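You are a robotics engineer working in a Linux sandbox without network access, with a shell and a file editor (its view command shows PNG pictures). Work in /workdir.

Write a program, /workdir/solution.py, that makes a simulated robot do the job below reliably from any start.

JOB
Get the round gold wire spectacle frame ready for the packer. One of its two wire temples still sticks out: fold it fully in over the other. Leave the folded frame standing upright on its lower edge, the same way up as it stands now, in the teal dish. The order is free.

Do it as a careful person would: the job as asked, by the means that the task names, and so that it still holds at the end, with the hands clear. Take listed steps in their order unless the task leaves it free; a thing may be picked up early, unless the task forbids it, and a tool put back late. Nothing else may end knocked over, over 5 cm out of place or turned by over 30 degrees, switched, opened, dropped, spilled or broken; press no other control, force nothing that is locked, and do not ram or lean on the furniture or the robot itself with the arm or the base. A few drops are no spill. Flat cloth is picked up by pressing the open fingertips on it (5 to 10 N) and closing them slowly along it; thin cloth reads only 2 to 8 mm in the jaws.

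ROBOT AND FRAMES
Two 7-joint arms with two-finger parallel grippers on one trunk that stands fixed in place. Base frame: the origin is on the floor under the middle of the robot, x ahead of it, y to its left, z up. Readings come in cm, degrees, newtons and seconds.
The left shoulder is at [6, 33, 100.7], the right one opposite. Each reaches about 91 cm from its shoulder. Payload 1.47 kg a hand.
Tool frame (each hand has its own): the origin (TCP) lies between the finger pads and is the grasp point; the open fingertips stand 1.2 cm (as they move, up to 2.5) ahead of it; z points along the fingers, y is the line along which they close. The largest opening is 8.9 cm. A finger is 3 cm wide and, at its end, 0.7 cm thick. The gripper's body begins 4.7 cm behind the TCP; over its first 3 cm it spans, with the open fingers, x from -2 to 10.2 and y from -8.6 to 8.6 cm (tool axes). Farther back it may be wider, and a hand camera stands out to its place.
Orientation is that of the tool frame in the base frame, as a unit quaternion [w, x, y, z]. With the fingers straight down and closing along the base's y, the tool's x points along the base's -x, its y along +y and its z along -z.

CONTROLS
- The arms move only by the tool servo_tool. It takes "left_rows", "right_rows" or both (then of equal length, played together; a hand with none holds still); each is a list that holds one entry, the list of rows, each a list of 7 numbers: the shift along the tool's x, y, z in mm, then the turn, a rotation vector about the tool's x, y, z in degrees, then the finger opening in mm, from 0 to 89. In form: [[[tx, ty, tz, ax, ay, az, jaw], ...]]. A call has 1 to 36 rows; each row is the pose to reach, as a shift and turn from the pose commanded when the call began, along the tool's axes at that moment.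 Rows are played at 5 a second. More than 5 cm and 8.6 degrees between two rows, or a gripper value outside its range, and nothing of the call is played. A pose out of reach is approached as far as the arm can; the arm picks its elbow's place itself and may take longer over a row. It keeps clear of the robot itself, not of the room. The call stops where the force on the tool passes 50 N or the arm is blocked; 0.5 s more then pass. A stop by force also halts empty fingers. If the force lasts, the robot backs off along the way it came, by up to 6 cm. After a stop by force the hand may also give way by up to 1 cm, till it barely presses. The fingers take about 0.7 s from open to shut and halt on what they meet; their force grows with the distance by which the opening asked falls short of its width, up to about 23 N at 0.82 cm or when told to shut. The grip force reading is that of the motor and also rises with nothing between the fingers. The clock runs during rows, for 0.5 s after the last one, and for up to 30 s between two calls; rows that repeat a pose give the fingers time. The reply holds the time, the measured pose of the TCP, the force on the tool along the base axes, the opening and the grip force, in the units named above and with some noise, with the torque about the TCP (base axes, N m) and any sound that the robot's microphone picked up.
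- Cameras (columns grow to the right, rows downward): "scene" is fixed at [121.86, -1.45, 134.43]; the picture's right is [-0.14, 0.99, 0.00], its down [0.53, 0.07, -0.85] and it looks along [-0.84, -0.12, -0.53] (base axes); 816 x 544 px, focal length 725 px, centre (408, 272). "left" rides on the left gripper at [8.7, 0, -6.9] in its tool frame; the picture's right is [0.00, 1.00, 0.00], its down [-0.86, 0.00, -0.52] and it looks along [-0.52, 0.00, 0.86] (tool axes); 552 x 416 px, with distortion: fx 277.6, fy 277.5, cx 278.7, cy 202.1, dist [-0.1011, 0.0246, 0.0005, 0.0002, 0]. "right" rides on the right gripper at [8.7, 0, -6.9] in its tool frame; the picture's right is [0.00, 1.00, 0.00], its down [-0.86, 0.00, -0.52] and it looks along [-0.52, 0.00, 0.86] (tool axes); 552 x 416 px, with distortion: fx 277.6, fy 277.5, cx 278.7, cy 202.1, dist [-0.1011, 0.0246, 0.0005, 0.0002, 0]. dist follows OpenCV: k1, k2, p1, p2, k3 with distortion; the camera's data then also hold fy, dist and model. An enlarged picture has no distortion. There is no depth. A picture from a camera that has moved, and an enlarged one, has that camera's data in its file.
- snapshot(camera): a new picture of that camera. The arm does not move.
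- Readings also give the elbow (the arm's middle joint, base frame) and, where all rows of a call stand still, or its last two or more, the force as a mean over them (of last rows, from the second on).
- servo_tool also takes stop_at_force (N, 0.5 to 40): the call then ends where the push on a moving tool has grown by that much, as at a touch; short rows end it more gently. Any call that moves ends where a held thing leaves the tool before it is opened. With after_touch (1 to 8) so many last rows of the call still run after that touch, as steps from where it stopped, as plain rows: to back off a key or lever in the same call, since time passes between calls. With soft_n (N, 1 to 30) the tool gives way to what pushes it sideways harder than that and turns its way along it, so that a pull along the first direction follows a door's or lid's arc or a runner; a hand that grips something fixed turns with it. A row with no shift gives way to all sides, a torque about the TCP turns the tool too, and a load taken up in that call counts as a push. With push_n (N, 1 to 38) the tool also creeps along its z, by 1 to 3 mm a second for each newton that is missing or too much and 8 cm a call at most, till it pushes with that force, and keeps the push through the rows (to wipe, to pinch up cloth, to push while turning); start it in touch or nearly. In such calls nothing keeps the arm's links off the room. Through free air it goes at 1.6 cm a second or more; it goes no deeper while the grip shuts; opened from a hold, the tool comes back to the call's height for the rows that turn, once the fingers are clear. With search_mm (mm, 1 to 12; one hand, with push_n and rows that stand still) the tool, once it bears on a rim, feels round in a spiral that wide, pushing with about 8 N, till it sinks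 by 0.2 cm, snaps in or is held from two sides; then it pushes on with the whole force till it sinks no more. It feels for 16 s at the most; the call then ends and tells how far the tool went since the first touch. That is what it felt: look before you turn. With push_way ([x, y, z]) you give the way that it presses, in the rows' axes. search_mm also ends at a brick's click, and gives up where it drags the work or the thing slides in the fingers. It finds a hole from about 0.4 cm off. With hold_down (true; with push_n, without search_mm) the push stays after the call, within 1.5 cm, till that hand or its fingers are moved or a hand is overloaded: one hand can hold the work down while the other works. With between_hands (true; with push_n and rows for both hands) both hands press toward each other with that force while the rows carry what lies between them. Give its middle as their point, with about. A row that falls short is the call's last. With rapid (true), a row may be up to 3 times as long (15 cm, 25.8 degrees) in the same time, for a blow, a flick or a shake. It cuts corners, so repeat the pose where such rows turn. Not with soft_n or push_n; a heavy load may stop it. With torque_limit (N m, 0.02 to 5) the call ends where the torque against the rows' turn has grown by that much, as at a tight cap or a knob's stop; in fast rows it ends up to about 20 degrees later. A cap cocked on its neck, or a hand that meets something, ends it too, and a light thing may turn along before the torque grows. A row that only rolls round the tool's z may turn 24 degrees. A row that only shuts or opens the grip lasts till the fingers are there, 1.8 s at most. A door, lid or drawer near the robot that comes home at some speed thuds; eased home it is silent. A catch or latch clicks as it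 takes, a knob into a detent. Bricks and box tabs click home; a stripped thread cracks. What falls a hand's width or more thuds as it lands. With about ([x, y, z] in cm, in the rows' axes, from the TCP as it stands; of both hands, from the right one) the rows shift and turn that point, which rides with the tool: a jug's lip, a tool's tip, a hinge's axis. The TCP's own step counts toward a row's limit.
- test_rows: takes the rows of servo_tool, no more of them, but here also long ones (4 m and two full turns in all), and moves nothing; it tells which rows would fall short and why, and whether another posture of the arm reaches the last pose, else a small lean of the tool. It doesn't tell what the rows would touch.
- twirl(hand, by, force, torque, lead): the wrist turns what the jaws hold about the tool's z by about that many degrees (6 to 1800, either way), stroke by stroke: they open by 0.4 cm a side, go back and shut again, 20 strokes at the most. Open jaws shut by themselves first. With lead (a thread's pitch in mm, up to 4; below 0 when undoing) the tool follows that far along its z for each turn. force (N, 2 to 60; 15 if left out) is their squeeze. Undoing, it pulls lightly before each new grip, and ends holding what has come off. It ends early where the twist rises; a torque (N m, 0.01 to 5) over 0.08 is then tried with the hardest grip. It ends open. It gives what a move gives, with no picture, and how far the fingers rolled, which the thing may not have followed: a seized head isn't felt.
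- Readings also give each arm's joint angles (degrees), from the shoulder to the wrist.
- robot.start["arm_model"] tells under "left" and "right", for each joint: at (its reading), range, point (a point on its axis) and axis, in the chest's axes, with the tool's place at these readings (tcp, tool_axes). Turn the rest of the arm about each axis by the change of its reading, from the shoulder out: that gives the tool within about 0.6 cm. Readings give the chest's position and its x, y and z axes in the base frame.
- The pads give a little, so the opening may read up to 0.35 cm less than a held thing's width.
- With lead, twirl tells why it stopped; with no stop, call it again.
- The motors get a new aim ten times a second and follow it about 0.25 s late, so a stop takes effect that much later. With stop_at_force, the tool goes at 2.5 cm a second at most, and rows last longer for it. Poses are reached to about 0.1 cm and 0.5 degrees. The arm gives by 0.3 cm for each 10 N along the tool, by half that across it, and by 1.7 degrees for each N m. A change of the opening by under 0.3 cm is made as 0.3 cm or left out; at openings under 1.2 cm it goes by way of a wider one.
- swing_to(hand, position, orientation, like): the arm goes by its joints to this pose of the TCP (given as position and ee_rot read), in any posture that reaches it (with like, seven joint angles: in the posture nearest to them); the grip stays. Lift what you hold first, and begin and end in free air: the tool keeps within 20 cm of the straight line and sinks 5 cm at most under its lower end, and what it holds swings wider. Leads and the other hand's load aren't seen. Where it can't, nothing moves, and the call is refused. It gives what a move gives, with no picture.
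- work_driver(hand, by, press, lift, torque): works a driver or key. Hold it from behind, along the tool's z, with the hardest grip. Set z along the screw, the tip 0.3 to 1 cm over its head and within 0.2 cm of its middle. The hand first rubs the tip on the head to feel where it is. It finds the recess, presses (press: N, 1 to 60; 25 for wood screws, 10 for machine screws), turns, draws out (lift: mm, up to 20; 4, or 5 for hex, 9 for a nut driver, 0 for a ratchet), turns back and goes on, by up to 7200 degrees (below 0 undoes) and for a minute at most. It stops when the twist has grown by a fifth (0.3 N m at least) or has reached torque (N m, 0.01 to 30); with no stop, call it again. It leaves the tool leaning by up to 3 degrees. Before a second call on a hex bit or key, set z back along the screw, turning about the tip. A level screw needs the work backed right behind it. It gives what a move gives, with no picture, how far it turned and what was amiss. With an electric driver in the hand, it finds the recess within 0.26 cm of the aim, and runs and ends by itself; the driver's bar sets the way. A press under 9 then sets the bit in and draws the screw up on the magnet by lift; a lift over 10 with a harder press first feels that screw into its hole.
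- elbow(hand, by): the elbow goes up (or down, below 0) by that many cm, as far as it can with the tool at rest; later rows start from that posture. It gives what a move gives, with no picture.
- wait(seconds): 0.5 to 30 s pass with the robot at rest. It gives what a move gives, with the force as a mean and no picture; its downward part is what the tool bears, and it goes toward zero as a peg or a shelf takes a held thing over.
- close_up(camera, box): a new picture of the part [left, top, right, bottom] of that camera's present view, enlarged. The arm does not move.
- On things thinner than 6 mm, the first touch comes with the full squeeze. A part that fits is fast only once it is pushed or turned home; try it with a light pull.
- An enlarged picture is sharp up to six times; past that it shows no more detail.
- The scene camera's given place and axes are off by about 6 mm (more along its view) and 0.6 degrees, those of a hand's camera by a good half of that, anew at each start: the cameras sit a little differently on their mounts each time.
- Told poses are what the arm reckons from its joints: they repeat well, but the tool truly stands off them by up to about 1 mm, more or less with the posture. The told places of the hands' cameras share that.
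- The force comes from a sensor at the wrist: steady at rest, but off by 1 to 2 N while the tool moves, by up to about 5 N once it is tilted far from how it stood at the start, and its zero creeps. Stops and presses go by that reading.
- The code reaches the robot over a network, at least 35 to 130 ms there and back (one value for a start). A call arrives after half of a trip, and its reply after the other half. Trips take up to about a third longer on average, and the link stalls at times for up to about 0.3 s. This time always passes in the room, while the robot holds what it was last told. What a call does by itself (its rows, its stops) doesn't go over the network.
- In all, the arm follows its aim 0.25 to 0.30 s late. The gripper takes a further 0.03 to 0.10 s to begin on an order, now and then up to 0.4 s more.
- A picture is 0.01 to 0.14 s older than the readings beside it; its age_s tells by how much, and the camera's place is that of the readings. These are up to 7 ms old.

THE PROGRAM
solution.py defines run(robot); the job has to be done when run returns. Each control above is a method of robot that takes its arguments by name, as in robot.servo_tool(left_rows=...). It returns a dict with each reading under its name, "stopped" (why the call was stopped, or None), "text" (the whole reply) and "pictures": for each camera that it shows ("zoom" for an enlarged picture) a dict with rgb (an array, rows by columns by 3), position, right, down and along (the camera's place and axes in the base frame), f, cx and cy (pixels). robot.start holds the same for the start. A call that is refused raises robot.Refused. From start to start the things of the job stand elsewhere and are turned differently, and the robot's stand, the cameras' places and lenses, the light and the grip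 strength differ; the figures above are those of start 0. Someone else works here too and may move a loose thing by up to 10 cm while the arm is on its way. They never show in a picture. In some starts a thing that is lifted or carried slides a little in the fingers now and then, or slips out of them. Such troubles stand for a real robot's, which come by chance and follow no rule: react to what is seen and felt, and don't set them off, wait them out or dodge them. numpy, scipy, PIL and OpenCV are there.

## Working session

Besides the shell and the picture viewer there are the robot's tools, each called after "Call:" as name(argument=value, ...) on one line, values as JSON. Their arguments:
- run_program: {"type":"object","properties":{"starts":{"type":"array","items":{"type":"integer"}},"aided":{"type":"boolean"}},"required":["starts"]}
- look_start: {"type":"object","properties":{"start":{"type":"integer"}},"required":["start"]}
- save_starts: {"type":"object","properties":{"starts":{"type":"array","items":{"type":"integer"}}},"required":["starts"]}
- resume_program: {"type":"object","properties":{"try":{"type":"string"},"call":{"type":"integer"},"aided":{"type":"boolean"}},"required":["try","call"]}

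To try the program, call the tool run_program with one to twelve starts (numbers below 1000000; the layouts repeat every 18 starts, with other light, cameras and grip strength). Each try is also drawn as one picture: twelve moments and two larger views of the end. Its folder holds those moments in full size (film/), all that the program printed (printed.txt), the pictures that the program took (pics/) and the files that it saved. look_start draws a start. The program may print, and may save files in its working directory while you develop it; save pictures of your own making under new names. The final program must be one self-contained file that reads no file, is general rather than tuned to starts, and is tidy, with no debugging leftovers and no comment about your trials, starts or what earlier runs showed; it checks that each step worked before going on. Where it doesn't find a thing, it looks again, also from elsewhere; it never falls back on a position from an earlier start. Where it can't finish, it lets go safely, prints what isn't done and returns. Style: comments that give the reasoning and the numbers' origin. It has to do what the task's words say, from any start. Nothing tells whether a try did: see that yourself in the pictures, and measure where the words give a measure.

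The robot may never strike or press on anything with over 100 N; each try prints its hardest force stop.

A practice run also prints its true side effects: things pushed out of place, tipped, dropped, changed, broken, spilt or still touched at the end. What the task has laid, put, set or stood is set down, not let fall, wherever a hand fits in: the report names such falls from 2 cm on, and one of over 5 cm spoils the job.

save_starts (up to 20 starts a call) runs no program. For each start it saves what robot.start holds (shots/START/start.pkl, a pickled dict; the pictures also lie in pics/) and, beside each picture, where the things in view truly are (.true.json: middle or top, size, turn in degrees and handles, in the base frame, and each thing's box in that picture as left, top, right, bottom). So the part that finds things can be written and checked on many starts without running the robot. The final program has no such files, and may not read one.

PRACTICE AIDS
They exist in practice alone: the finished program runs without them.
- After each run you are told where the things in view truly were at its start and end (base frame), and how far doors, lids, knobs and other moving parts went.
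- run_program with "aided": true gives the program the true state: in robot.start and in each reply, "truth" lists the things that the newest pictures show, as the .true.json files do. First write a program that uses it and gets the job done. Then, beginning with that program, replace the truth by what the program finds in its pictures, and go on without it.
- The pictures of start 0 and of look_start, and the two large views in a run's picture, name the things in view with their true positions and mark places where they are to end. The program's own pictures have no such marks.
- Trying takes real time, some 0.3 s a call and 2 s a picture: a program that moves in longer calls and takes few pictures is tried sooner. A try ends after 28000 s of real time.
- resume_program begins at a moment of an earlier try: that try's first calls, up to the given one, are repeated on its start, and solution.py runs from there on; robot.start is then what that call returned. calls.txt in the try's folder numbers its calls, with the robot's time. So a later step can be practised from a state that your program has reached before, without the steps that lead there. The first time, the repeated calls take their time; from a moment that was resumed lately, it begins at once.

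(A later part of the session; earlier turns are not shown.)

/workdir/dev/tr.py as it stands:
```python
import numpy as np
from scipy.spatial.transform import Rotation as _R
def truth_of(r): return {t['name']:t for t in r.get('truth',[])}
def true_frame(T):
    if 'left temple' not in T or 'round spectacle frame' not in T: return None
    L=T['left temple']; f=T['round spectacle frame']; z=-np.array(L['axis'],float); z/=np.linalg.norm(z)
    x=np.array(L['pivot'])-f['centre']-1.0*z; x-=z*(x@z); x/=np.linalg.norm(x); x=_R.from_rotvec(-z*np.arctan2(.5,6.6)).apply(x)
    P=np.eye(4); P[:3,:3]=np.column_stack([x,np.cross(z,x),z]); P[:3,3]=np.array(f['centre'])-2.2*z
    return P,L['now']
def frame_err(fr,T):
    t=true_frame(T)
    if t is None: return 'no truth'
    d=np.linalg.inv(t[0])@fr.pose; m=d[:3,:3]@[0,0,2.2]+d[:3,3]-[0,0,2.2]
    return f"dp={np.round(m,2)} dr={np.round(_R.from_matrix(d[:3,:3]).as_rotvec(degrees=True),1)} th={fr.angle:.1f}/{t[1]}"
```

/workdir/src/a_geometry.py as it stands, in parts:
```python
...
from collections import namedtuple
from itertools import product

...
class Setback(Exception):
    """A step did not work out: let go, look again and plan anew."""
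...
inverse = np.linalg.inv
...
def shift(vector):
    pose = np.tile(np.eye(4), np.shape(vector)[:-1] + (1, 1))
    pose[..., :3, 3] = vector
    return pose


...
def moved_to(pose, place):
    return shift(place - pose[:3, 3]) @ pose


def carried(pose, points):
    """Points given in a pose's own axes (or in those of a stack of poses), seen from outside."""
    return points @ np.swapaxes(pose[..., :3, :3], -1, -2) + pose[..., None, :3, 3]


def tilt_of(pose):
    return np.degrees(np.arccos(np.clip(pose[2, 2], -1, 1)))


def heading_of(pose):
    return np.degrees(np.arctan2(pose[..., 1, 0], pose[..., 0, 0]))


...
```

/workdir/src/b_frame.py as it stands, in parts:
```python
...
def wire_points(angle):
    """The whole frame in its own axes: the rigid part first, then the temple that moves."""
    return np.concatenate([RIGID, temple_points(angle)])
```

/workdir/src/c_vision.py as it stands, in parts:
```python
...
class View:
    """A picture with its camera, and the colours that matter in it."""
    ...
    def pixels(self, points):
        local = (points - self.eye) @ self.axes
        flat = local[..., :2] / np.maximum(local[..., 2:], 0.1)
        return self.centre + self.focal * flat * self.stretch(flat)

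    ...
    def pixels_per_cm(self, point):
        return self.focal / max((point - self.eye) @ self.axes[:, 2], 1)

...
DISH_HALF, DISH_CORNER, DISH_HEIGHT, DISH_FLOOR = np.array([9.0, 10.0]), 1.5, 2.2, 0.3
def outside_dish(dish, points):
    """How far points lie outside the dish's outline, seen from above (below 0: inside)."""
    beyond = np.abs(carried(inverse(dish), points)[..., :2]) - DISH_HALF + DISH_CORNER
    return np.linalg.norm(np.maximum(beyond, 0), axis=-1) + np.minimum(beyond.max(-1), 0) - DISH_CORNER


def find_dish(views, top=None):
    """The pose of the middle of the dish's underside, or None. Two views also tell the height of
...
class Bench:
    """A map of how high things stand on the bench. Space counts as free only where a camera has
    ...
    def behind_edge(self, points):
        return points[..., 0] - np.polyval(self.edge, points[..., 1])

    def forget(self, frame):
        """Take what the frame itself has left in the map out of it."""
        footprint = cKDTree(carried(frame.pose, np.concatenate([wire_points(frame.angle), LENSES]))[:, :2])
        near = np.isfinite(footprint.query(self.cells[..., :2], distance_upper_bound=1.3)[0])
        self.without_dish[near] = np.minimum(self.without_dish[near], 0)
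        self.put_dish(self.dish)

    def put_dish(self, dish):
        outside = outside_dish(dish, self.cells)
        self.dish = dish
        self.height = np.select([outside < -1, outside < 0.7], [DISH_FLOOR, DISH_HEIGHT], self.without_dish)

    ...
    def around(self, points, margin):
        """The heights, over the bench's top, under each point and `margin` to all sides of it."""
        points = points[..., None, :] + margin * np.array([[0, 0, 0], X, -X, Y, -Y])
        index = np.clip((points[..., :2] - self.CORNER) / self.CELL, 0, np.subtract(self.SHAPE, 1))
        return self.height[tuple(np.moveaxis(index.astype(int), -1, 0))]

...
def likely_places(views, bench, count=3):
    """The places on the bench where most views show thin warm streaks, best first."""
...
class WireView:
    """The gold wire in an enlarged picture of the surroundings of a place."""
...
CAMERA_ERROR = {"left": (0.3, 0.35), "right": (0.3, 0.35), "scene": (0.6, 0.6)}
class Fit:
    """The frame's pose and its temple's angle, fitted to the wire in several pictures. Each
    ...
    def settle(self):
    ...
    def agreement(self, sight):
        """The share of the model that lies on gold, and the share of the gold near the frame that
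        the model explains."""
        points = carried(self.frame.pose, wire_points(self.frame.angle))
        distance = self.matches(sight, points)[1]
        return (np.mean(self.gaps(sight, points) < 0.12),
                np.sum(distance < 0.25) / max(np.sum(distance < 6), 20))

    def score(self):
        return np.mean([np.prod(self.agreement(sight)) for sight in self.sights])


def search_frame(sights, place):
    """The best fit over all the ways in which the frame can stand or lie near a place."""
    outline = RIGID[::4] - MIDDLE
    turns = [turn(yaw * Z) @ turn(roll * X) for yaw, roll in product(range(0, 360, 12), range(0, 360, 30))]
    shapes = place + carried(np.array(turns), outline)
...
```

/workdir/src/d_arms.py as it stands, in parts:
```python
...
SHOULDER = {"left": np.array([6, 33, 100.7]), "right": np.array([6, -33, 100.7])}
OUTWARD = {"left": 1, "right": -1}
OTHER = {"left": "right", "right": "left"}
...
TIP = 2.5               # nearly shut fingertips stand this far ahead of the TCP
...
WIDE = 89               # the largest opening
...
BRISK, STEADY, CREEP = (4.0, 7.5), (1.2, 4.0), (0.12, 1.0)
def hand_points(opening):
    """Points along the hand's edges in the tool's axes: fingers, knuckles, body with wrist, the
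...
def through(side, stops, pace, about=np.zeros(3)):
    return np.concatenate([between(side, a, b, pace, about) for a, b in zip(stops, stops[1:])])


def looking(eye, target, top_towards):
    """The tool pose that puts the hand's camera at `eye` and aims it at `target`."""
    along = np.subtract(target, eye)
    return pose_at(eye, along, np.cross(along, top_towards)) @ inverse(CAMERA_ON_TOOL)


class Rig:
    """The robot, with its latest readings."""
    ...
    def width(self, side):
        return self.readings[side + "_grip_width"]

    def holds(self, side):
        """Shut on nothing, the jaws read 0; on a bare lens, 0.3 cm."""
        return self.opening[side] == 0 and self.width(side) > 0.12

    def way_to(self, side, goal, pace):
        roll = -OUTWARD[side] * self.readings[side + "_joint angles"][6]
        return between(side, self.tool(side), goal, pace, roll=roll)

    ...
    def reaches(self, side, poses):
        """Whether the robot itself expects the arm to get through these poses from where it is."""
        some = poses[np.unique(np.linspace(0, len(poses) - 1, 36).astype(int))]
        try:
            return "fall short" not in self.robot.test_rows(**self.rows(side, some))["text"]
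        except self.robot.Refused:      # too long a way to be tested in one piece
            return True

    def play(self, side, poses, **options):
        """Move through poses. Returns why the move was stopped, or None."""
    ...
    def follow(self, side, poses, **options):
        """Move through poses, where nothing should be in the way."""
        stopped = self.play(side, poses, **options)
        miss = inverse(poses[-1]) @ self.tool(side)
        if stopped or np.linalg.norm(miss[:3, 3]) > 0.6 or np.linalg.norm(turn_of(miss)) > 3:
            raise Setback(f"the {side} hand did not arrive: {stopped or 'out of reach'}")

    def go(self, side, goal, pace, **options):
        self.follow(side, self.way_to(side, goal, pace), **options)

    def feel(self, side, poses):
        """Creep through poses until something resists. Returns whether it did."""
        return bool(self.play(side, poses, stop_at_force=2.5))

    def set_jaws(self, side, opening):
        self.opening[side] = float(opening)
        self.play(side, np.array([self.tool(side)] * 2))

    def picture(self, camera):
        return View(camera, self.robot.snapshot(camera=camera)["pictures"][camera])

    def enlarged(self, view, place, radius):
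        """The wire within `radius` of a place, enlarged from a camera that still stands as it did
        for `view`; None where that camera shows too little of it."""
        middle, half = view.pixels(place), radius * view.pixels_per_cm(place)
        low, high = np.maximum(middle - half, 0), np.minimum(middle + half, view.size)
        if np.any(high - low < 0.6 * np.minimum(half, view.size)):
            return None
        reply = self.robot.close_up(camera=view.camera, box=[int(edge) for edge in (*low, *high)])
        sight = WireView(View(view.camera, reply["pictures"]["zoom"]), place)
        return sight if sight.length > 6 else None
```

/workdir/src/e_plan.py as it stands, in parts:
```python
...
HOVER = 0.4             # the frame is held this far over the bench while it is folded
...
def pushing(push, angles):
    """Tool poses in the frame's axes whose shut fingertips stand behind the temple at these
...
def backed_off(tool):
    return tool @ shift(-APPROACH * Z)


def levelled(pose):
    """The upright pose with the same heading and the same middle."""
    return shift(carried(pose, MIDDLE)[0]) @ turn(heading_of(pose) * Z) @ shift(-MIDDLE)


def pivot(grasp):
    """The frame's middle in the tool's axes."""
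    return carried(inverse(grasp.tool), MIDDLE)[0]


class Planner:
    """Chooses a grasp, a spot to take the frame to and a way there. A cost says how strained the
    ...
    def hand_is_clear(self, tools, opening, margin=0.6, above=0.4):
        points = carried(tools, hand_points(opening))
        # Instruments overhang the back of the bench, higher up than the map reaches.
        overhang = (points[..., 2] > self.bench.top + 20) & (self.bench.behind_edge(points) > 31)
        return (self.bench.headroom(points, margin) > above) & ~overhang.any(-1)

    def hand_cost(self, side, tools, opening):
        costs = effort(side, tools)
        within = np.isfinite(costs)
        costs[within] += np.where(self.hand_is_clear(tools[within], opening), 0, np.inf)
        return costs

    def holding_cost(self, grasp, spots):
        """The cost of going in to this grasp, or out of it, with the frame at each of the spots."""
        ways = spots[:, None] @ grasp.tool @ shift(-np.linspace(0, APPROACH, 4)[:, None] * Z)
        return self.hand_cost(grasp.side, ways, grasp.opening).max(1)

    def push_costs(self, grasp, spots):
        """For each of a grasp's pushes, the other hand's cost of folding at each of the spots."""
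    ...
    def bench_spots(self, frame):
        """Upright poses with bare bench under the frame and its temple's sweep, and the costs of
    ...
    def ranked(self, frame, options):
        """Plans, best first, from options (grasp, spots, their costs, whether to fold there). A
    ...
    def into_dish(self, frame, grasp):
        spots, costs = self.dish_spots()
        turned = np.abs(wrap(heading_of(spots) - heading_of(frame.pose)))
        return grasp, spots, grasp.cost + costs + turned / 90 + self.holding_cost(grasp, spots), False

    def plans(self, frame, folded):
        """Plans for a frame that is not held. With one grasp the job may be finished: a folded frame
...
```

```bash
cd /workdir && cat > src/f_job.py <<'E'
# ----------------------------------------------------------------------------------------- the job

ROUNDS = 12
FOLDED = SHUT + 3       # the pictures give the temple's angle to about a degree
UPRIGHT = 12            # folded, the frame leans back a few degrees onto the tips of its temples


def survey_pose(side, elsewhere=0):
    """High over the bench's front, looking inwards along it, with the hand leaning outwards."""
    outward, y = OUTWARD[side], {"left": 32, "right": -48}[side]
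    aside = np.array([(0, 0, 0), (-7, -8, 0), (4, 8, -3), (-4, 12, 2)][elsewhere % 4]) * [1, outward, 1]
    return looking([52, y, 122] + aside, [57, y - 25 * outward, 80], -outward * Y)


def rest_pose(side):
    """Out of the other arm's way, with the bench still in view."""
    return shift([-13, 6 * OUTWARD[side], 0]) @ survey_pose(side)


def middle_of(frame):
    return carried(frame.pose, wire_points(frame.angle)).mean(0)


def still_to_do(frame, dish):
    in_dish = (outside_dish(dish, carried(frame.pose, wire_points(frame.angle))).max() < 0
               and abs(frame.pose[2, 3] - dish[2, 3] - DISH_FLOOR) < 2)
    return [fault for fault, fine in (("the temple is not folded in", frame.angle < FOLDED),
                                      ("the frame is not in the dish", in_dish),
                                      ("the frame is not upright", tilt_of(frame.pose) < UPRIGHT)) if not fine]


class Job:
    def __init__(self, robot):
        self.rig = Rig(robot)
        self.random = np.random.default_rng(0)
        self.bench = self.planner = None
        self.fit = None         # the latest fit of the free frame, which also knows the cameras' errors
        self.grasp = None       # while the frame is held: how, and its temple's angle
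        self.angle = OPEN
        self.misses = 0         # surveys that did not find the things
        self.missing = ["the frame and the dish were not found"]

    def run(self):
        for rounds_left in range(ROUNDS, -1, -1):
            try:
                views = self.survey()
                self.missing = still_to_do(self.fit.frame, self.bench.dish)
                if not self.missing:
                    print("Done: the folded frame stands upright in the dish.")
                    return
                if rounds_left:
                    self.work(views)
            except (Setback, self.rig.robot.Refused) as setback:
                print(f"Setback: {setback}")
                self.let_go()
        print("Not done: " + "; ".join(self.missing) + ".")

    def work(self, views):
        self.look_closer(views)
        folded = self.fit.frame.angle < FOLDED
        plan = self.choose(self.planner.plans(self.fit.frame, folded), taking=True)
        self.take(plan.grasp)
        self.carry(plan)
        if plan.folds:
            self.lower(plan.stops[-1])
            self.fold()
        if plan.folds or outside_dish(self.bench.dish, plan.stops[-1][:3, 3]) < 0:
            self.bring_over_dish()
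        self.lower(self.held().pose)
        self.release()

    # ----- looking

    def survey(self):
        """Find the dish, map the bench and find the frame; from other places after a miss."""
        rig = self.rig
        for side in SHOULDER:
            self.travel(side, survey_pose(side, self.misses))
        views = [rig.picture(camera) for camera in CAMERA_ERROR]
        dish = find_dish(views)
        if dish is not None:
            self.set_bench(Bench(views, dish))
            for place in likely_places(views, self.bench):
                sights = rig.sights(views, place, 14)
                if len(sights) > 1:
                    self.fit = search_frame(sights, place)
                    if self.fit.is_good():
                        return views
        self.misses += 1
        raise Setback("the dish is not in view" if dish is None else "the frame is not in view")

    def set_bench(self, bench):
        self.bench, self.planner = bench, Planner(bench, self.random)

    def look_closer(self, views):
        """One more view, from nearer and turned a quarter round: it fills in the map around the
        frame, and tells the camera's mounting error from the frame's place."""
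        place = middle_of(self.fit.frame)
        side = "left" if place[1] > 5 else "right"
        eye = [max(place[0] - 14, 48), place[1] + 5 * OUTWARD[side], self.bench.top + 34]
        self.travel(OTHER[side], rest_pose(OTHER[side]))
        self.travel(side, looking(eye, place - 4 * X, X))
        view = self.rig.picture(side)
        self.confirm(view)
        self.set_bench(Bench(views + [view], self.bench.dish))
        self.bench.forget(self.fit.frame)

    def confirm(self, view):
        """Add a view of the free frame to its fit. All views must agree, or it has been moved."""
        before = self.fit.frame
        sights = self.rig.sights([view], middle_of(before), 12)
        self.fit = Fit(self.fit.sights + sights, before).settle()
        if (not sights or min(self.fit.agreement(sights[0])) < 0.55 or not self.fit.is_good()
                or np.linalg.norm(middle_of(self.fit.frame) - middle_of(before)) > 1.5):
            raise Setback("the frame is not where it was seen")

    def held(self):
        """The frame in the hand, by the latest knowledge of how it sits there."""
        if not self.rig.holds(self.grasp.side):
            raise Setback("the frame is not in the fingers")
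        return Frame(self.rig.tool(self.grasp.side) @ inverse(self.grasp.tool), self.angle)

    def look_at_held(self):
        """See how the frame sits in the fingers now, in case it slid, and how its temple stands.
        Returns whether the pictures told."""
        rig, expected = self.rig, self.held()
        sights = rig.sights([rig.picture(camera) for camera in CAMERA_ERROR], middle_of(expected), 12)
        fit = Fit(sights, expected, self.fit).settle()
        seen = fit.is_good() and np.linalg.norm(fit.frame.pose[:3, 3] - expected.pose[:3, 3]) < 3
        if seen:
            self.grasp = self.grasp._replace(tool=inverse(fit.frame.pose) @ rig.tool(self.grasp.side))
            self.angle = fit.frame.angle
        return seen

    # ----- moving

    def travel(self, side, goal):
        """Bring an empty hand, opened wide, to a pose in free air: straight if that is clear, else
        by way of the air over the bench's front edge."""
        rig, bench = self.rig, self.bench
        start = rig.tool(side)
        if np.allclose(start, goal, atol=0.1):
            return
        stops = [goal]
        if bench:
            leave, arrive = (moved_to(pose, [min(pose[0, 3], np.polyval(bench.edge, pose[1, 3]) + 5), pose[1, 3],
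                                             max(pose[2, 3], bench.top + 20)]) for pose in (start, goal))
            for stops in ([goal], [arrive, goal], [leave, goal], [leave, arrive, goal]):
                if self.planner.passes_over(through(side, [start] + stops, BRISK)):
                    break
        rig.opening[side] = WIDE
        for stop in stops:
            rig.go(side, stop, BRISK)

    def choose(self, plans, taking=False):
        """The first plan that the robot's own check of its reach lets through."""
        for plan in islice(plans, 25):
            grasp = plan.grasp
            stops = [stop @ grasp.tool for stop in plan.stops]
            stops = [self.rig.tool(grasp.side)] + [backed_off(stops[0])] * taking + stops
            if self.rig.reaches(grasp.side, through(grasp.side, stops, BRISK)):
                return plan
        raise Setback("no clear way to move the frame was found")

    def take(self, grasp):
        rig, side = self.rig, grasp.side
        self.travel(OTHER[side], rest_pose(OTHER[side]))
        self.travel(side, backed_off(self.fit.frame.pose @ grasp.tool))
        self.confirm(rig.picture(side))
        tool = self.fit.frame.pose @ grasp.tool
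        rig.opening[side] = grasp.opening
        rig.go(side, backed_off(tool), STEADY)
        rig.go(side, tool, STEADY, stop_at_force=5)
        # The frame weighs a few grams: closing slowly lets it slide to the middle, not topple.
        rig.move_jaws(side, [*np.arange(grasp.opening - 4, grasp.opening - 19, -4), 0])
        self.grasp, self.angle = grasp, self.fit.frame.angle
        self.held()

    def carry(self, plan):
        grasp = self.grasp
        if len(plan.stops) > 1:
            stops = [self.rig.tool(grasp.side)] + [stop @ grasp.tool for stop in plan.stops[1:]]
            self.rig.follow(grasp.side, through(grasp.side, stops, STEADY, pivot(grasp)))
            self.look_at_held()

    def lower(self, over):
        """Level the frame and let it down under this pose until it is felt to touch."""
        rig, side = self.rig, self.grasp.side
        spot = levelled(over)
        floor = self.bench.top + max(self.bench.around(spot[:3, 3], 0)[0], 0)
        high = min(floor + 1.3, self.held().pose[2, 3])
        above, below = (moved_to(spot, [*spot[:2, 3], z]) @ self.grasp.tool for z in (high, floor - 1.6))
        rig.go(side, above, STEADY, stop_at_force=5)
        touched = rig.feel(side, rig.way_to(side, below, CREEP))
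        self.held()
        if not touched:
            raise Setback("the frame found nothing to stand on")

    def fold(self):
        """Sweep the temple in with the other hand, until it is felt and seen to be at its stop."""
        rig, holder, pusher = self.rig, self.grasp.side, OTHER[self.grasp.side]
        costs = self.planner.push_costs(self.grasp, self.held().pose[None])[:, 0]
        push = self.grasp.pushes[costs.argmin()]
        rig.go(holder, shift(HOVER * Z) @ rig.tool(holder), STEADY)
        self.travel(pusher, backed_off(self.held().pose @ pushing(push, [self.angle + 15])[0]))
        self.look_at_held()
        for _ in range(3):
            # The hinge turns with next to no force, so the first resistance is its stop. The creep
            # covers what the frame's and the fingers' places may be off by.
            pose = self.held().pose
            sweep = pose @ pushing(push, np.arange(max(self.angle + 15, SHUT + 20), SHUT + 12, -4))
            rig.move_jaws(pusher, [0])
            rig.go(pusher, backed_off(sweep[0]), BRISK)
            rig.go(pusher, sweep[0], STEADY, stop_at_force=5)
            if not rig.play(pusher, sweep, stop_at_force=4):
                rig.feel(pusher, pose @ pushing(push, np.arange(SHUT + 12, SHUT - 12, -1.2)))
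            clear = shift(0.7 * pose[:3, 1]) @ rig.tool(pusher)
            rig.go(pusher, clear, STEADY)
            rig.go(pusher, backed_off(clear), STEADY)
            rig.move_jaws(pusher, [WIDE])
            if not self.look_at_held():
                self.angle = SHUT       # unseen for now; the survey at the end checks it
            if self.angle < FOLDED - 1:
                self.travel(pusher, rest_pose(pusher))
                return
        raise Setback("the temple does not fold in fully")

    def bring_over_dish(self):
        """Carry the frame over the middle of the dish, following the dish if it has been moved."""
        for _ in range(5):
            views = [self.rig.picture(camera) for camera in CAMERA_ERROR]
            dish = find_dish(views, self.bench.top)
            if dish is not None:
                self.bench.put_dish(dish)
            frame = self.held()
            if outside_dish(self.bench.dish, carried(frame.pose, wire_points(SHUT))).max() < -1.0:
                return
            self.carry(self.choose(self.planner.ranked(frame, [self.planner.into_dish(frame, self.grasp)])))
        raise Setback("the frame did not get over the dish")

    def release(self):
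        """Open just enough, since one finger may sit between the temples, and draw back."""
        rig, side = self.rig, self.grasp.side
        self.grasp = None
        rig.move_jaws(side, [max(14, 10 * rig.width(side) + 4)])
        rig.go(side, backed_off(rig.tool(side)), (0.7, 4.0))

    def let_go(self):
        """After a setback: draw empty hands back, and set down what is held on the bare bench."""
        rig, failures = self.rig, (Setback, self.rig.robot.Refused)
        holder = self.grasp.side if self.grasp and rig.holds(self.grasp.side) else None
        for side in SHOULDER:
            if side != holder and self.bench and rig.tool(side)[2, 3] < self.bench.top + 10:
                with suppress(*failures):
                    rig.go(side, backed_off(rig.tool(side)), STEADY)
        if holder:
            with suppress(*failures):
                self.travel(OTHER[holder], rest_pose(OTHER[holder]))
                frame = self.held()
                spots, costs = self.planner.bench_spots(frame)
                costs += self.planner.holding_cost(self.grasp, spots)
                self.carry(self.choose(self.planner.ranked(frame, [(self.grasp, spots, costs, False)])))
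            with suppress(*failures):
                self.lower(self.held().pose)
            with suppress(*failures):
                self.release()
        self.grasp = None


def run(robot):
    Job(robot).run()
E
python3 - <<'E'
def edit(p):
    global s,path
    path=p; s=open(p).read()
def rep(a,b):
    global s
    assert a in s,a
    s=s.replace(a,b); open(path,'w').write(s)
edit('/workdir/src/a_geometry.py')
rep("from itertools import product","from contextlib import suppress\nfrom itertools import islice, product")
edit('/workdir/src/d_arms.py')
rep('''    def set_jaws(self, side, opening):
        self.opening[side] = float(opening)
        self.play(side, np.array([self.tool(side)] * 2))
''','''    def move_jaws(self, side, openings):
        self.opening[side] = float(openings[-1])
        rows = [[0] * 6 + [float(opening)] for opening in [*openings, openings[-1]]]
        self.readings = self.robot.servo_tool(**{side + "_rows": [rows]})
''')
rep(s[s.index('    def enlarged('):],'''    def sights(self, views, place, radius):
        """The wire within `radius` of a place, enlarged, from those cameras that show some of it.
        The cameras must still stand as they did for the views."""
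        sights = []
        for view in views:
            middle, half = view.pixels(place), radius * view.pixels_per_cm(place)
            low, high = np.maximum(middle - half, 0), np.minimum(middle + half, view.size)
            if np.all(high - low > 0.6 * np.minimum(half, view.size)):
                reply = self.robot.close_up(camera=view.camera, box=[int(edge) for edge in (*low, *high)])
                sights.append(WireView(View(view.camera, reply["pictures"]["zoom"]), place))
        return [sight for sight in sights if sight.length > 10]


''')
edit('/workdir/src/c_vision.py')
rep('''    def score(self):
        return np.mean([np.prod(self.agreement(sight)) for sight in self.sights])
''','''    def score(self):
        return np.mean([np.prod(self.agreement(sight)) for sight in self.sights])

    def is_good(self):
        """Two pictures must show most of the model, and little else. Fingers may hide the rest."""
        shares = [self.agreement(sight) for sight in self.sights]
        return sum(covered > 0.6 and explained > 0.8 for covered, explained in shares) > 1
''')
edit('/workdir/src/e_plan.py')
rep('''    def hand_cost(self''','''    def passes_over(self, tools):
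        """Whether an open hand gets through these poses, higher than the frame stands."""
        points = carried(tools, hand_points(WIDE))
        low = (points[..., 2] < self.bench.top + 5) & (self.bench.behind_edge(points) > 0)
        return self.hand_is_clear(tools, WIDE).all() and not low.any()

    def hand_cost(self''')
E
cat > dev/hooks.py <<'E'


# ======================= development hooks =======================
import pickle,time,traceback
np.set_printoptions(suppress=True,linewidth=200)
_L=open('log.txt','w'); _S={'r':None,'n':0,'truth':{},'job':None}
def log(*a): print(f"[{_S['r']['time'] if _S['r'] else 0:6.1f} #{_S['n']}]",*a,file=_L,flush=True)
class Proxy:
    def __init__(s,r): s._r=r; s.start=r.start; s.Refused=r.Refused; _S['r']=r.start; _S['truth']=truth_of(r.start)
    def __getattr__(s,name):
        def call(**kw):
            try: r=getattr(s._r,name)(**kw)
            except s._r.Refused as e: log('REFUSED',name,e); raise
            _S['n']+=1
            if 'time' in r: _S['r']=r
            T=truth_of(r); old=true_frame(_S['truth']); _S['truth']={**_S['truth'],**T}; _S['fresh']=T
            if name=='test_rows' and 'fall short' in r['text']: log('  test_rows',r['text'][:200])
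            if r.get('pictures'): pickle.dump({'pictures':r['pictures'],'truth':r.get('truth')},open(f"p{_S['n']:03d}.pkl",'wb'))
            if name=='servo_tool':
                h='left' if 'left_rows' in kw else 'right'; t=true_frame(T); j=_S['job']; rel=''
                if t is not None:
                    rel=f"fr={np.round(t[0][:3,3],1)} yaw={heading_of(t[0]):.0f} tilt={tilt_of(t[0]):.0f} th={t[1]}"
                    if j.grasp:
                        w,x,y,z=r[j.grasp.side+'_ee_rot']; P=shift(r[j.grasp.side+'_position']); P[:3,:3]=Rotation.from_quat([x,y,z,w]).as_matrix()
                        G=inverse(t[0])@P; rel+=f" tip={np.round(carried(G,TIP*Z)[0],1)} z={np.round(G[:3,2],2)}"
                log(f"  {h[0]} n={len(kw[h+'_rows'][0])} {r[h+'_position']} w={r[h+'_grip_width']} F={r[h+'_contact_force']} q7={r[h+'_joint angles'][6]:.0f} {rel}",('STOP '+r['stopped'][:110]) if r['stopped'] else '',r.get('sound',''))
            return r
        return call
def gs(g): return f"{g.side} lens{np.sign(g.tool[0,3]):+.0f} tilt{np.degrees(np.arctan2(-g.tool[0,2],-g.tool[2,2])):.0f} flip{np.sign(g.tool[0,0]):+.0f} open{g.opening:.0f} c{g.cost:.1f} {g.pushes}"
def _wrap(cls,name,after=None):
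    f=getattr(cls,name)
    def g(self,*a,**k):
        if not after: log(name.upper())
        try: r=f(self,*a,**k)
        except Setback as e:
            if name in('work','survey'): log('SETBACK',e)
            raise
        if after: log(name.upper(),after(self,r))
        return r
    setattr(cls,name,g)
for n in('work','take','carry','lower','fold','bring_over_dish','release','let_go'): _wrap(Job,n)
def _dish(j):
    d=_S['truth'].get('washed dish'); return d and np.round(j.bench.dish[:3,3]+[0,0,1.1]-d['centre'],1)
_wrap(Job,'survey',lambda j,r:f"dish err {_dish(j)} todo {still_to_do(j.fit.frame,j.bench.dish)} th={j.fit.frame.angle:.1f} tilt={tilt_of(j.fit.frame.pose):.1f}")
_wrap(Job,'choose',lambda j,p:f"{gs(p.grasp)} folds={p.folds} stops={len(p.stops)} to {np.round(p.stops[-1][:3,3],1)} yaw {heading_of(p.stops[-1]):.0f}")
_wrap(Fit,'is_good',lambda f,r:f"{r} {frame_err(f.frame,_S['truth'])} {[(s.view.camera[0],)+tuple(np.round(f.agreement(s),2).tolist()) for s in f.sights]}")
_wrap(Bench,'put_dish',lambda b,r:f"{np.round(b.dish[:3,3],1)} {heading_of(b.dish):.0f}")
def run(robot):
    j=_S['job']=Job(Proxy(robot))
    try: j.run()
    except Exception: log(traceback.format_exc()); raise
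    finally:
        t=true_frame(_S['truth']); d=_S['truth'].get('washed dish')
        if t and d: log('END',f"th={t[1]} tilt={tilt_of(t[0]):.1f} off={np.round(t[0][:3,3]-d['centre']+[0,0,1.1],1)}")
E
cat > dev/build.sh <<'E'
#!/bin/sh
cd /workdir
cat src/[a-z]_*.py > my/clean.py
if [ "$1" = clean ]; then cp my/clean.py solution.py; else cat my/clean.py dev/tr.py dev/hooks.py $1 > solution.py; fi
python3 -c "import ast;ast.parse(open('solution.py').read())" && wc -l solution.py
E
chmod +x dev/build.sh; dev/build.sh
```

```text
1213 solution.py
```

Call:
run_program(starts=[31,36], aided=true)

```text
start 31: the program ran to its end; ended at 99 s after 79 calls; force stops 0; side effects: none; picture: runs/009_start31/film.png
truly, at the start (base frame, cm): left temple middle [62.5, 1.6, 82.4], turned to 90.0 degrees (shut 8.0, open 90.0); round spectacle frame middle [71.3, -5.0, 82.2], turned 90.0 degrees; washed dish middle [68.0, 22.0, 81.1], turned 0.0 degrees; glasses case lid middle [66.0, -30.0, 84.8], turned to -0.0 degrees (shut 0.0, open 100.0); glasses case middle [66.0, -30.0, 81.4], turned -90.0 degrees; right temple middle [70.8, -3.2, 82.4], turned to 0.0 degrees (shut 0.0, open 90.0); parts scale tare button middle [78.3, 30.5, 84.5], slid to -0.0 (shut 0.0, open 0.4)
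truly, at the end (base frame, cm): left temple middle [65.8, 22.4, 82.8], turned to 8.1 degrees (shut 8.0, open 90.0); round spectacle frame middle [68.2, 22.3, 82.6], turned 41.0 degrees; washed dish middle [68.0, 22.0, 81.1], turned 0.0 degrees; right temple middle [69.2, 23.8, 82.8], turned to 0.0 degrees (shut 0.0, open 90.0); glasses case lid middle [66.0, -30.0, 84.8], turned to -0.0 degrees (shut 0.0, open 100.0); glasses case middle [66.0, -30.0, 81.4], turned -90.0 degrees; parts scale tare button middle [78.3, 30.5, 84.5], slid to -0.0 (shut 0.0, open 0.4); parts scale power switch middle [78.2, 50.0, 83.5], turned to -0.0 degrees (shut 0.0, open 20.0)
truly, parts that move: left temple turns from 8 (shut) to 90 (open) degrees: 90 at the start, 8 to 90 on the way, 8.1 at the end; glasses case lid turns from 0 (shut) to 100 (open) degrees: -0 at the start, -0 to -0 on the way, -0 at the end; right temple turns from 0 (shut) to 90 (open) degrees: 0 at the start, 0 to 0 on the way, 0 at the end; parts scale tare button slides from 0 (shut) to 4 (open) mm: -0 at the start, -0 to -0 on the way, -0 at the end; parts scale power switch turns from 0 (shut) to 20 (open) degrees: -0 at the start, -0 to -0 on the way, -0 at the end; label printer power switch turns from 0 (shut) to 20 (open) degrees: -0 at the start, -0 to -0 on the way, -0 at the end; bar code reader power switch turns from 0 (shut) to 20 (open) degrees: -0 at the start, -0 to -0 on the way, -0 at the end; packing bench left drawer slides from 0 (shut) to 340 (open) mm: 0 at the start, 0 to 0 on the way, 0 at the end
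Done: the folded frame stands upright in the dish.

start 36: the program ran to its end; ended at 411 s after 256 calls; force stops 0; side effects: washed dish was pushed out of place; picture: runs/009_start36/film.png
truly, at the start (base frame, cm): left temple middle [68.3, -27.6, 82.4], turned to 90.0 degrees (shut 8.0, open 90.0); round spectacle frame middle [64.6, -17.2, 82.2], turned -124.0 degrees; washed dish middle [68.0, 2.0, 81.1], turned 0.0 degrees; right temple middle [64.0, -18.9, 82.4], turned to 0.0 degrees (shut 0.0, open 90.0); glasses case lid middle [66.0, -50.0, 84.8], turned to -0.0 degrees (shut 0.0, open 100.0)
truly, at the end (base frame, cm): left temple middle [66.5, 19.0, 83.0], turned to 8.0 degrees (shut 8.0, open 90.0); round spectacle frame middle [66.3, 17.1, 81.6], turned -101.0 degrees; washed dish middle [67.3, 21.7, 81.1], turned -17.0 degrees; glasses case lid middle [66.0, -50.0, 84.8], turned to -0.0 degrees (shut 0.0, open 100.0); glasses case middle [66.0, -50.0, 81.4], turned -90.0 degrees; right temple middle [65.8, 15.5, 82.4], turned to -0.0 degrees (shut 0.0, open 90.0); parts scale power switch middle [78.2, 30.0, 83.5], turned to 0.0 degrees (shut 0.0, open 20.0); parts scale tare button middle [78.3, 10.5, 84.5], slid to -0.0 (shut 0.0, open 0.4)
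truly, parts that move: left temple turns from 8 (shut) to 90 (open) degrees: 90 at the start, 8 to 90 on the way, 8 at the end; right temple turns from 0 (shut) to 90 (open) degrees: 0 at the start, 0 to 2.1 on the way, -0 at the end; glasses case lid turns from 0 (shut) to 100 (open) degrees: -0 at the start, -0 to -0 on the way, -0 at the end; parts scale power switch turns from 0 (shut) to 20 (open) degrees: -0 at the start, -0 to -0 on the way, 0 at the end; parts scale tare button slides from 0 (shut) to 4 (open) mm: -0 at the start, -0 to -0 on the way, -0 at the end; packing bench left drawer slides from 0 (shut) to 340 (open) mm: 0 at the start, 0 to 0 on the way, 0 at the end; bar code reader power switch turns from 0 (shut) to 20 (open) degrees: -0 at the start, -0 to -0 on the way, -0 at the end; parts scale pan slides from -1 (shut) to 12 (open) mm: -0 at the start, -0 to -0 on the way, -0 at the end
Setback: no clear way to move the frame was found
Setback: no clear way to move the frame was found
Setback: no clear way to move the frame was found
Setback: no clear way to move the frame was found
Setback: no clear way to move the frame was found
Setback: no clear way to move the frame was found
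Setback: no clear way to move the frame was found
Setback: no clear way to move the frame was found
Setback: no clear way to move the frame was found
Setback: no clear way to move the frame was found
Not done: the frame is not in the dish; the frame is not upright.
```

```bash
cd /workdir && head -100 runs/009_start36/log.txt | cut -c1-230
```

```text
[   4.8 #1]   l n=21 [53.29, 30.06, 111.15] w=8.88 F=[-2.0, 1.1, 0.2] q7=-125 fr=[ 64.6 -17.2  80. ] yaw=-124 tilt=0 th=90.0  
[   9.7 #2]   r n=21 [53.25, -46.1, 111.11] w=8.88 F=[0.5, -1.2, 0.2] q7=-108 fr=[ 64.6 -17.2  80. ] yaw=-124 tilt=0 th=90.0  
[   9.7 #5] PUT_DISH [68.5  1.4 78.9] -0
[   9.7 #8] IS_GOOD True dp=[ 0.07  0.04 -0.21] dr=[-0.1 -0.2  0.5] th=90.4/90.0 [('l', 0.92, 0.95), ('r', 0.98, 0.98), ('s', 0.99, 0.99)]
[   9.7 #8] SURVEY dish err [ 0.5 -0.6 -1.1] todo ['the temple is not folded in', 'the frame is not in the dish'] th=90.4 tilt=0.2
[   9.7 #8] WORK
[  13.3 #9]   l n=5 [40.25, 36.03, 111.09] w=8.88 F=[-1.8, 1.3, -0.1] q7=-126 fr=[ 64.6 -17.2  80. ] yaw=-124 tilt=0 th=90.0  
[  17.6 #10]   r n=18 [50.57, -22.45, 101.96] w=8.88 F=[-0.2, -0.2, 0.6] q7=-12 fr=[ 64.6 -17.2  80. ] yaw=-124 tilt=0 th=90.0  
[  17.6 #12] IS_GOOD True dp=[-0.18  0.08 -0.29] dr=[ 0.  -0.   0.3] th=90.2/90.0 [('l', 0.92, 0.95), ('r', 0.98, 0.98), ('s', 0.99, 0.99), ('r', 0.99, 1.0)]
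[  17.6 #12] PUT_DISH [68.5  1.4 78.9] -0
[  17.6 #12] PUT_DISH [68.5  1.4 78.9] -0
[  17.6 #13] CHOOSE right lens-1 tilt15 flip-1 open31 c0.1 [] folds=False stops=4 to [ 63.4 -18.   81.9] yaw -90
[  17.6 #13] TAKE
[  24.7 #14]   r n=14 [65.52, -16.06, 91.56] w=8.88 F=[0.0, -0.3, 0.4] q7=-47 fr=[ 64.6 -17.2  80. ] yaw=-124 tilt=0 th=90.0  
[  24.7 #16] IS_GOOD True dp=[-0.1   0.08 -0.15] dr=[ 0.1 -0.1  0.4] th=90.2/90.0 [('l', 0.92, 0.95), ('r', 0.98, 0.97), ('s', 0.99, 1.0), ('r', 0.98, 1.0), ('r', 0.89, 0.97)]
[  26.0 #17]   r n=2 [65.58, -15.98, 91.78] w=3.08 F=[-0.2, -0.7, 0.4] q7=-47 fr=[ 64.6 -17.2  80. ] yaw=-124 tilt=0 th=90.0  
[  29.7 #18]   r n=7 [66.42, -14.52, 84.94] w=3.08 F=[0.1, -0.8, 0.2] q7=-46 fr=[ 64.6 -17.2  80. ] yaw=-124 tilt=0 th=90.0  
[  31.8 #19]   r n=6 [66.42, -14.52, 84.95] w=1.08 F=[0.3, -0.6, 0.3] q7=-46 fr=[ 64.6 -17.2  80. ] yaw=-122 tilt=1 th=89.6  
[  31.8 #19] CARRY
[  35.0 #20]   r n=13 [63.49, -14.79, 86.97] w=1.08 F=[-0.3, -0.4, 0.0] q7=-79 fr=[ 63.4 -18.   82. ] yaw=-89 tilt=1 th=89.6 tip=[-3.9  0.2  2.6] z=[-0.26 -0.   -0.97]  
[  35.0 #26] IS_GOOD True dp=[ 0.02  0.17 -0.03] dr=[0.4 0.4 0. ] th=90.0/89.6 [('l', 0.48, 0.99), ('r', 0.67, 0.94), ('s', 0.7, 0.99)]
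[  35.0 #26] LOWER
[  37.5 #27]   r n=3 [63.5, -14.8, 85.16] w=1.08 F=[-0.2, -0.2, 0.2] q7=-79 fr=[ 63.4 -18.   80.3] yaw=-89 tilt=1 th=89.6 tip=[-3.8  0.1  2.4] z=[-0.25 -0.   -0.97]  
[  39.1 #28]   r n=25 [63.53, -14.81, 84.95] w=1.08 F=[-0.7, -0.5, 0.9] q7=-79 fr=[ 63.4 -18.   80. ] yaw=-89 tilt=1 th=89.5 tip=[-3.8  0.1  2.5] z=[-0.25  0.   -0.97] STOP stopped in row 5 (right hand): the force on the tool chan
[  39.1 #28] RELEASE
[  40.4 #29]   r n=2 [63.53, -14.8, 84.96] w=1.44 F=[-0.6, -0.6, 0.2] q7=-79 fr=[ 63.5 -18.   80. ] yaw=-90 tilt=0 th=89.5  
[  43.2 #30]   r n=11 [63.62, -16.53, 91.69] w=1.44 F=[0.1, -0.6, -0.1] q7=-80 fr=[ 63.5 -18.   80. ] yaw=-90 tilt=0 th=89.5  
[  45.0 #31]   l n=5 [53.31, 29.96, 111.12] w=8.88 F=[-2.1, 1.3, 0.1] q7=-126 fr=[ 63.5 -18.   80. ] yaw=-90 tilt=0 th=89.5  
[  48.0 #32]   r n=11 [53.45, -46.17, 111.22] w=8.83 F=[-0.1, -1.0, 0.3] q7=-125 fr=[ 63.5 -18.   80. ] yaw=-90 tilt=0 th=89.5  
[  48.0 #35] PUT_DISH [68.5  1.4 78.9] -0
[  48.0 #38] IS_GOOD True dp=[ 0.17 -0.13 -0.24] dr=[ 0.2 -0.2  1.1] th=89.8/89.5 [('l', 0.94, 1.0), ('r', 0.96, 0.99), ('s', 0.97, 1.0)]
[  48.0 #38] SURVEY dish err [ 0.5 -0.6 -1.1] todo ['the temple is not folded in', 'the frame is not in the dish'] th=89.8 tilt=0.3
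[  48.0 #38] WORK
[  51.6 #39]   l n=5 [40.3, 36.06, 111.18] w=8.88 F=[-1.7, 1.2, 0.2] q7=-126 fr=[ 63.5 -18.   80. ] yaw=-90 tilt=0 th=89.5  
[  55.9 #40]   r n=18 [50.47, -22.74, 101.97] w=8.83 F=[0.0, -0.6, 0.4] q7=-40 fr=[ 63.5 -18.   80. ] yaw=-90 tilt=0 th=89.5  
[  55.9 #42] IS_GOOD True dp=[-0.05  0.14 -0.24] dr=[0.3 0.  1. ] th=89.7/89.5 [('l', 0.94, 1.0), ('r', 0.96, 0.99), ('s', 0.97, 1.0), ('r', 0.99, 1.0)]
[  55.9 #42] PUT_DISH [68.5  1.4 78.9] -0
[  55.9 #42] PUT_DISH [68.5  1.4 78.9] -0
[  55.9 #43] CHOOSE left lens-1 tilt-45 flip+1 open30 c1.4 [(20, 1), (30, 1), (37, 1)] folds=True stops=1 to [ 63.6 -17.9  79.8] yaw -89
[  55.9 #43] TAKE
[  65.5 #44]   r n=18 [40.3, -52.04, 111.27] w=8.83 F=[0.3, -0.7, 0.2] q7=-142 fr=[ 63.5 -18.   80. ] yaw=-90 tilt=0 th=89.5  
[  69.4 #45]   l n=15 [63.32, -6.98, 88.99] w=8.88 F=[-1.7, 1.3, 0.0] q7=-104 fr=[ 63.5 -18.   80. ] yaw=-90 tilt=0 th=89.5  
[  69.4 #47] IS_GOOD True dp=[0.06 0.06 0.32] dr=[0.2 0.1 1. ] th=89.5/89.5 [('l', 0.94, 1.0), ('r', 0.96, 0.99), ('s', 0.97, 1.0), ('r', 0.98, 1.0), ('l', 0.99, 0.99)]
[  70.7 #48]   l n=2 [63.46, -7.01, 89.57] w=3.0 F=[-1.6, 1.3, 0.1] q7=-103 fr=[ 63.5 -18.   80. ] yaw=-90 tilt=0 th=89.5  
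[  74.4 #49]   l n=7 [63.56, -12.03, 84.67] w=3.0 F=[-1.7, 1.2, 0.3] q7=-103 fr=[ 63.5 -18.   80. ] yaw=-90 tilt=0 th=89.5  
[  76.9 #50]   l n=6 [63.53, -12.01, 84.71] w=0.92 F=[-1.7, 1.0, 0.0] q7=-103 fr=[ 64.  -18.   80.1] yaw=-86 tilt=2 th=89.7  
[  76.9 #50] CARRY
[  76.9 #50] LOWER
[  77.9 #51]   l n=2 [63.64, -11.95, 84.68] w=0.92 F=[-2.8, 0.6, 2.9] q7=-103 fr=[ 64.  -18.1  80.1] yaw=-86 tilt=2 th=89.6 tip=[-4.3 -0.   2.9] z=[ 0.69 -0.03 -0.72]  
[  79.4 #52]   l n=27 [63.64, -11.93, 84.68] w=0.92 F=[-1.6, 1.0, 0.8] q7=-103 fr=[ 64.  -18.1  80.1] yaw=-86 tilt=2 th=89.6 tip=[-4.3 -0.   3. ] z=[ 0.69 -0.03 -0.72] STOP stopped in row 4 (left hand): the force on the tool chang
[  79.4 #52] FOLD
[  80.4 #53]   l n=2 [63.7, -11.84, 85.12] w=0.92 F=[-1.5, 1.2, -0.2] q7=-102 fr=[ 64.1 -17.9  80.5] yaw=-86 tilt=2 th=89.7 tip=[-4.3 -0.1  2.9] z=[ 0.69 -0.02 -0.72]  
[  88.1 #54]   r n=35 [67.52, -31.48, 92.63] w=8.83 F=[0.1, -0.6, -0.1] q7=85 fr=[ 64.1 -17.9  80.5] yaw=-86 tilt=2 th=89.7 tip=[-4.3 -0.1  2.9] z=[ 0.69 -0.02 -0.72]  
[  89.4 #55]   r n=3 [69.07, -30.3, 91.48] w=8.83 F=[0.3, -0.5, 0.0] q7=92 fr=[ 64.1 -17.9  80.5] yaw=-86 tilt=2 th=89.7 tip=[-4.3 -0.1  2.9] z=[ 0.69 -0.02 -0.72]  
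[  89.4 #61] IS_GOOD True dp=[-0.04  0.04 -0.08] dr=[-0.4 -0.4  0.2] th=90.0/89.7 [('l', 0.95, 0.96), ('r', 0.9, 0.9), ('s', 0.82, 0.99)]
[  91.9 #62]   r n=2 [69.07, -30.31, 91.49] w=0.0 F=[0.1, -0.9, 0.2] q7=92 fr=[ 64.1 -17.9  80.5] yaw=-86 tilt=2 th=89.7 tip=[-4.3 -0.1  2.9] z=[ 0.69 -0.02 -0.72]  
[  93.0 #63]   r n=2 [70.38, -29.62, 91.25] w=0.0 F=[0.0, -0.4, 0.2] q7=91 fr=[ 64.1 -17.9  80.5] yaw=-86 tilt=2 th=89.7 tip=[-4.3 -0.1  2.9] z=[ 0.69 -0.02 -0.72]  
[  96.6 #64]   r n=7 [70.12, -27.47, 84.73] w=0.0 F=[0.0, -0.3, 0.0] q7=92 fr=[ 64.  -17.9  80.5] yaw=-86 tilt=2 th=89.7 tip=[-4.3 -0.   2.9] z=[ 0.69 -0.02 -0.72]  
[ 101.8 #65]   r n=23 [68.32, -20.14, 84.51] w=0.0 F=[0.2, -0.5, -0.3] q7=98 fr=[ 64.  -17.9  80.5] yaw=-86 tilt=2 th=22.1 tip=[-4.2 -0.   2.9] z=[ 0.69 -0.02 -0.72]  
[ 105.3 #66]   r n=21 [66.79, -19.53, 84.57] w=0.0 F=[0.4, -0.8, -0.1] q7=99 fr=[ 63.7 -17.9  80.5] yaw=-87 tilt=3 th=8.0 tip=[-4.2  0.   3. ] z=[ 0.7   0.   -0.72] STOP stopped in row 14 (right hand): the force on the tool change
[ 106.3 #67]   r n=2 [67.54, -19.44, 84.45] w=0.0 F=[0.5, -0.2, -0.3] q7=99 fr=[ 63.7 -17.9  80.5] yaw=-87 tilt=3 th=8.0 tip=[-4.2  0.   2.9] z=[ 0.7   0.   -0.72]  
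[ 108.4 #68]   r n=7 [67.79, -21.68, 91.22] w=0.0 F=[0.2, -0.3, -0.2] q7=97 fr=[ 63.7 -17.9  80.5] yaw=-87 tilt=3 th=8.0 tip=[-4.2  0.   2.9] z=[ 0.7   0.   -0.72]  
[ 110.0 #69]   r n=2 [67.79, -21.68, 91.2] w=8.88 F=[0.3, -0.3, -0.2] q7=97 fr=[ 63.7 -17.9  80.5] yaw=-87 tilt=3 th=8.0 tip=[-4.2  0.   2.9] z=[ 0.7   0.   -0.72]  
[ 110.0 #75] IS_GOOD False dp=[0.05 0.14 0.1 ] dr=[ 0.7 -1.   0. ] th=8.1/8.0 [('l', 0.92, 0.99), ('r', 0.89, 0.75), ('s', 0.27, 1.0)]
[ 118.5 #76]   r n=35 [40.9, -51.1, 110.56] w=8.88 F=[0.3, -0.8, 0.0] q7=-140 fr=[ 63.7 -17.9  80.5] yaw=-87 tilt=3 th=8.0 tip=[-4.2  0.   2.9] z=[ 0.7   0.   -0.72]  
[ 119.6 #77]   r n=2 [40.3, -51.95, 111.1] w=8.88 F=[-0.1, -0.7, 0.3] q7=-144 fr=[ 63.7 -17.9  80.5] yaw=-87 tilt=3 th=8.0 tip=[-4.2  0.   2.9] z=[ 0.7   0.   -0.72]  
[ 119.6 #77] BRING_OVER_DISH
[ 119.6 #80] PUT_DISH [69.4  2.9 78.9] 3
[ 119.6 #81] CHOOSE left lens-1 tilt-44 flip+1 open30 c1.4 [(20, 1), (30, 1), (37, 1)] folds=False stops=4 to [68.9  2.7 81.9] yaw -67
[ 119.6 #81] CARRY
[ 125.3 #82]   l n=22 [66.54, 8.24, 86.71] w=0.92 F=[-1.7, 0.8, -0.3] q7=-110 fr=[68.8  2.7 82. ] yaw=-69 tilt=1 th=8.0 tip=[-4.3 -0.1  2.9] z=[ 0.69  0.01 -0.72]  
[ 125.3 #88] IS_GOOD True dp=[0.07 0.02 0.2 ] dr=[ 0.6 -0.1  0.2] th=8.1/8.0 [('l', 0.94, 0.99), ('r', 0.84, 0.93), ('s', 0.96, 1.0)]
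[ 125.3 #91] PUT_DISH [69.6 18.7 78.9] 85
[ 125.3 #92] CHOOSE left lens-1 tilt-44 flip+1 open30 c1.4 [(20, 1), (30, 1), (37, 1)] folds=False stops=4 to [69.2 18.5 81.9] yaw -65
[ 125.3 #92] CARRY
[ 130.9 #93]   l n=17 [66.5, 23.94, 86.51] w=0.28 F=[-1.6, 1.5, -0.1] q7=-119 fr=[69.8 17.5 87. ] yaw=-63 tilt=59 th=8.0 tip=[-4.8 -0.4  3.5] z=[-0.26  0.05 -0.96]  
[ 130.9 #99] IS_GOOD False dp=[-0.75  0.31 -2.46] dr=[ 2.1 55.2  4.6] th=8.4/8.0 [('l', 0.56, 0.59), ('r', 0.17, 0.36), ('s', 0.47, 0.52)]
[ 130.9 #102] PUT_DISH [67.5 20.6 78.9] 162
[ 130.9 #102] LOWER
[ 133.7 #103]   l n=3 [66.53, 23.9, 84.95] w=0.28 F=[-1.8, 1.3, -0.2] q7=-121 fr=[69.8 17.4 85.5] yaw=-62 tilt=59 th=8.0 tip=[-4.8 -0.3  3.5] z=[-0.27  0.05 -0.96]  
[ 135.4 #104]   l n=25 [66.56, 23.9, 84.69] w=0.28 F=[-1.6, 1.3, 0.7] q7=-121 fr=[69.8 17.6 85.2] yaw=-63 tilt=59 th=8.1 tip=[-4.7 -0.3  3.5] z=[-0.27  0.04 -0.96] STOP stopped in row 5 (left hand): the force on the tool changed b
[ 135.4 #104] RELEASE
[ 136.7 #105]   l n=2 [66.56, 23.9, 84.7] w=1.4 F=[-1.6, 1.5, 0.3] q7=-121 fr=[68.8 15.6 82.8] yaw=-91 tilt=35 th=8.0  
[ 139.5 #106]   l n=11 [64.52, 28.37, 89.72] w=1.4 F=[-1.6, 1.3, -0.1] q7=-119 fr=[68.5 16.7 81.6] yaw=-101 tilt=89 th=8.0  
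[ 141.1 #107]   l n=4 [60.59, 28.36, 98.93] w=8.88 F=[-1.7, 1.3, -0.1] q7=-108 fr=[68.5 16.7 81.6] yaw=-101 tilt=89 th=8.0  
[ 143.2 #108]   l n=7 [53.24, 30.09, 111.18] w=8.88 F=[-2.3, 1.4, 0.3] q7=-125 fr=[68.5 16.7 81.6] yaw=-101 tilt=89 th=8.0  
[ 144.2 #109]   l n=2 [53.32, 30.03, 111.06] w=8.88 F=[-2.3, 1.3, 0.3] q7=-125 fr=[68.5 16.7 81.6] yaw=-101 tilt=89 th=8.0  
[ 146.0 #110]   r n=5 [53.28, -45.97, 111.15] w=8.88 F=[0.4, -0.7, -0.1] q7=-131 fr=[68.5 16.7 81.6] yaw=-101 tilt=89 th=8.0  
[ 146.0 #113] PUT_DISH [67.9 21.9 79.2] 161
[ 146.0 #116] IS_GOOD True dp=[-0.29 -0.34  0.14] dr=[-0.6 -0.2 -0.6] th=8.0/8.0 [('l', 0.95, 0.99), ('r', 0.98, 0.99), ('s', 0.99, 0.95)]
[ 146.0 #116] SURVEY dish err [ 0.6  0.2 -0.8] todo ['the frame is not in the dish', 'the frame is not upright'] th=8.0 tilt=88.3
[ 146.0 #116] WORK
[ 149.5 #117]   r n=5 [40.23, -52.06, 111.15] w=8.88 F=[0.6, -0.9, 0.0] q7=-144 fr=[68.5 16.7 81.6] yaw=-101 tilt=89 th=8.0  
[ 153.8 #118]   l n=18 [51.33, 20.71, 102.19] w=8.88 F=[-1.3, 1.0, -0.2] q7=-13 fr=[68.5 16.7 81.6] yaw=-101 tilt=89 th=8.0  
[ 153.8 #120] IS_GOOD True dp=[ 0.18 -0.04  0.07] dr=[ 0.2 -0.1 -0.5] th=7.8/8.0 [('l', 0.95, 0.99), ('r', 0.98, 0.99), ('s', 0.99, 0.95), ('l', 1.0, 1.0)]
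[ 153.8 #120] PUT_DISH [67.9 21.9 79.2] 161
[ 153.8 #120] PUT_DISH [67.9 21.9 79.2] 161
[ 153.8 #120] SETBACK no clear way to move the frame was found
[ 153.8 #120] LET_GO
[ 165.2 #121]   l n=2 [51.33, 20.71, 102.21] w=8.88 F=[-1.3, 1.0, -0.3] q7=-13 fr=[68.5 16.7 81.6] yaw=-101 tilt=89 th=8.0  
```

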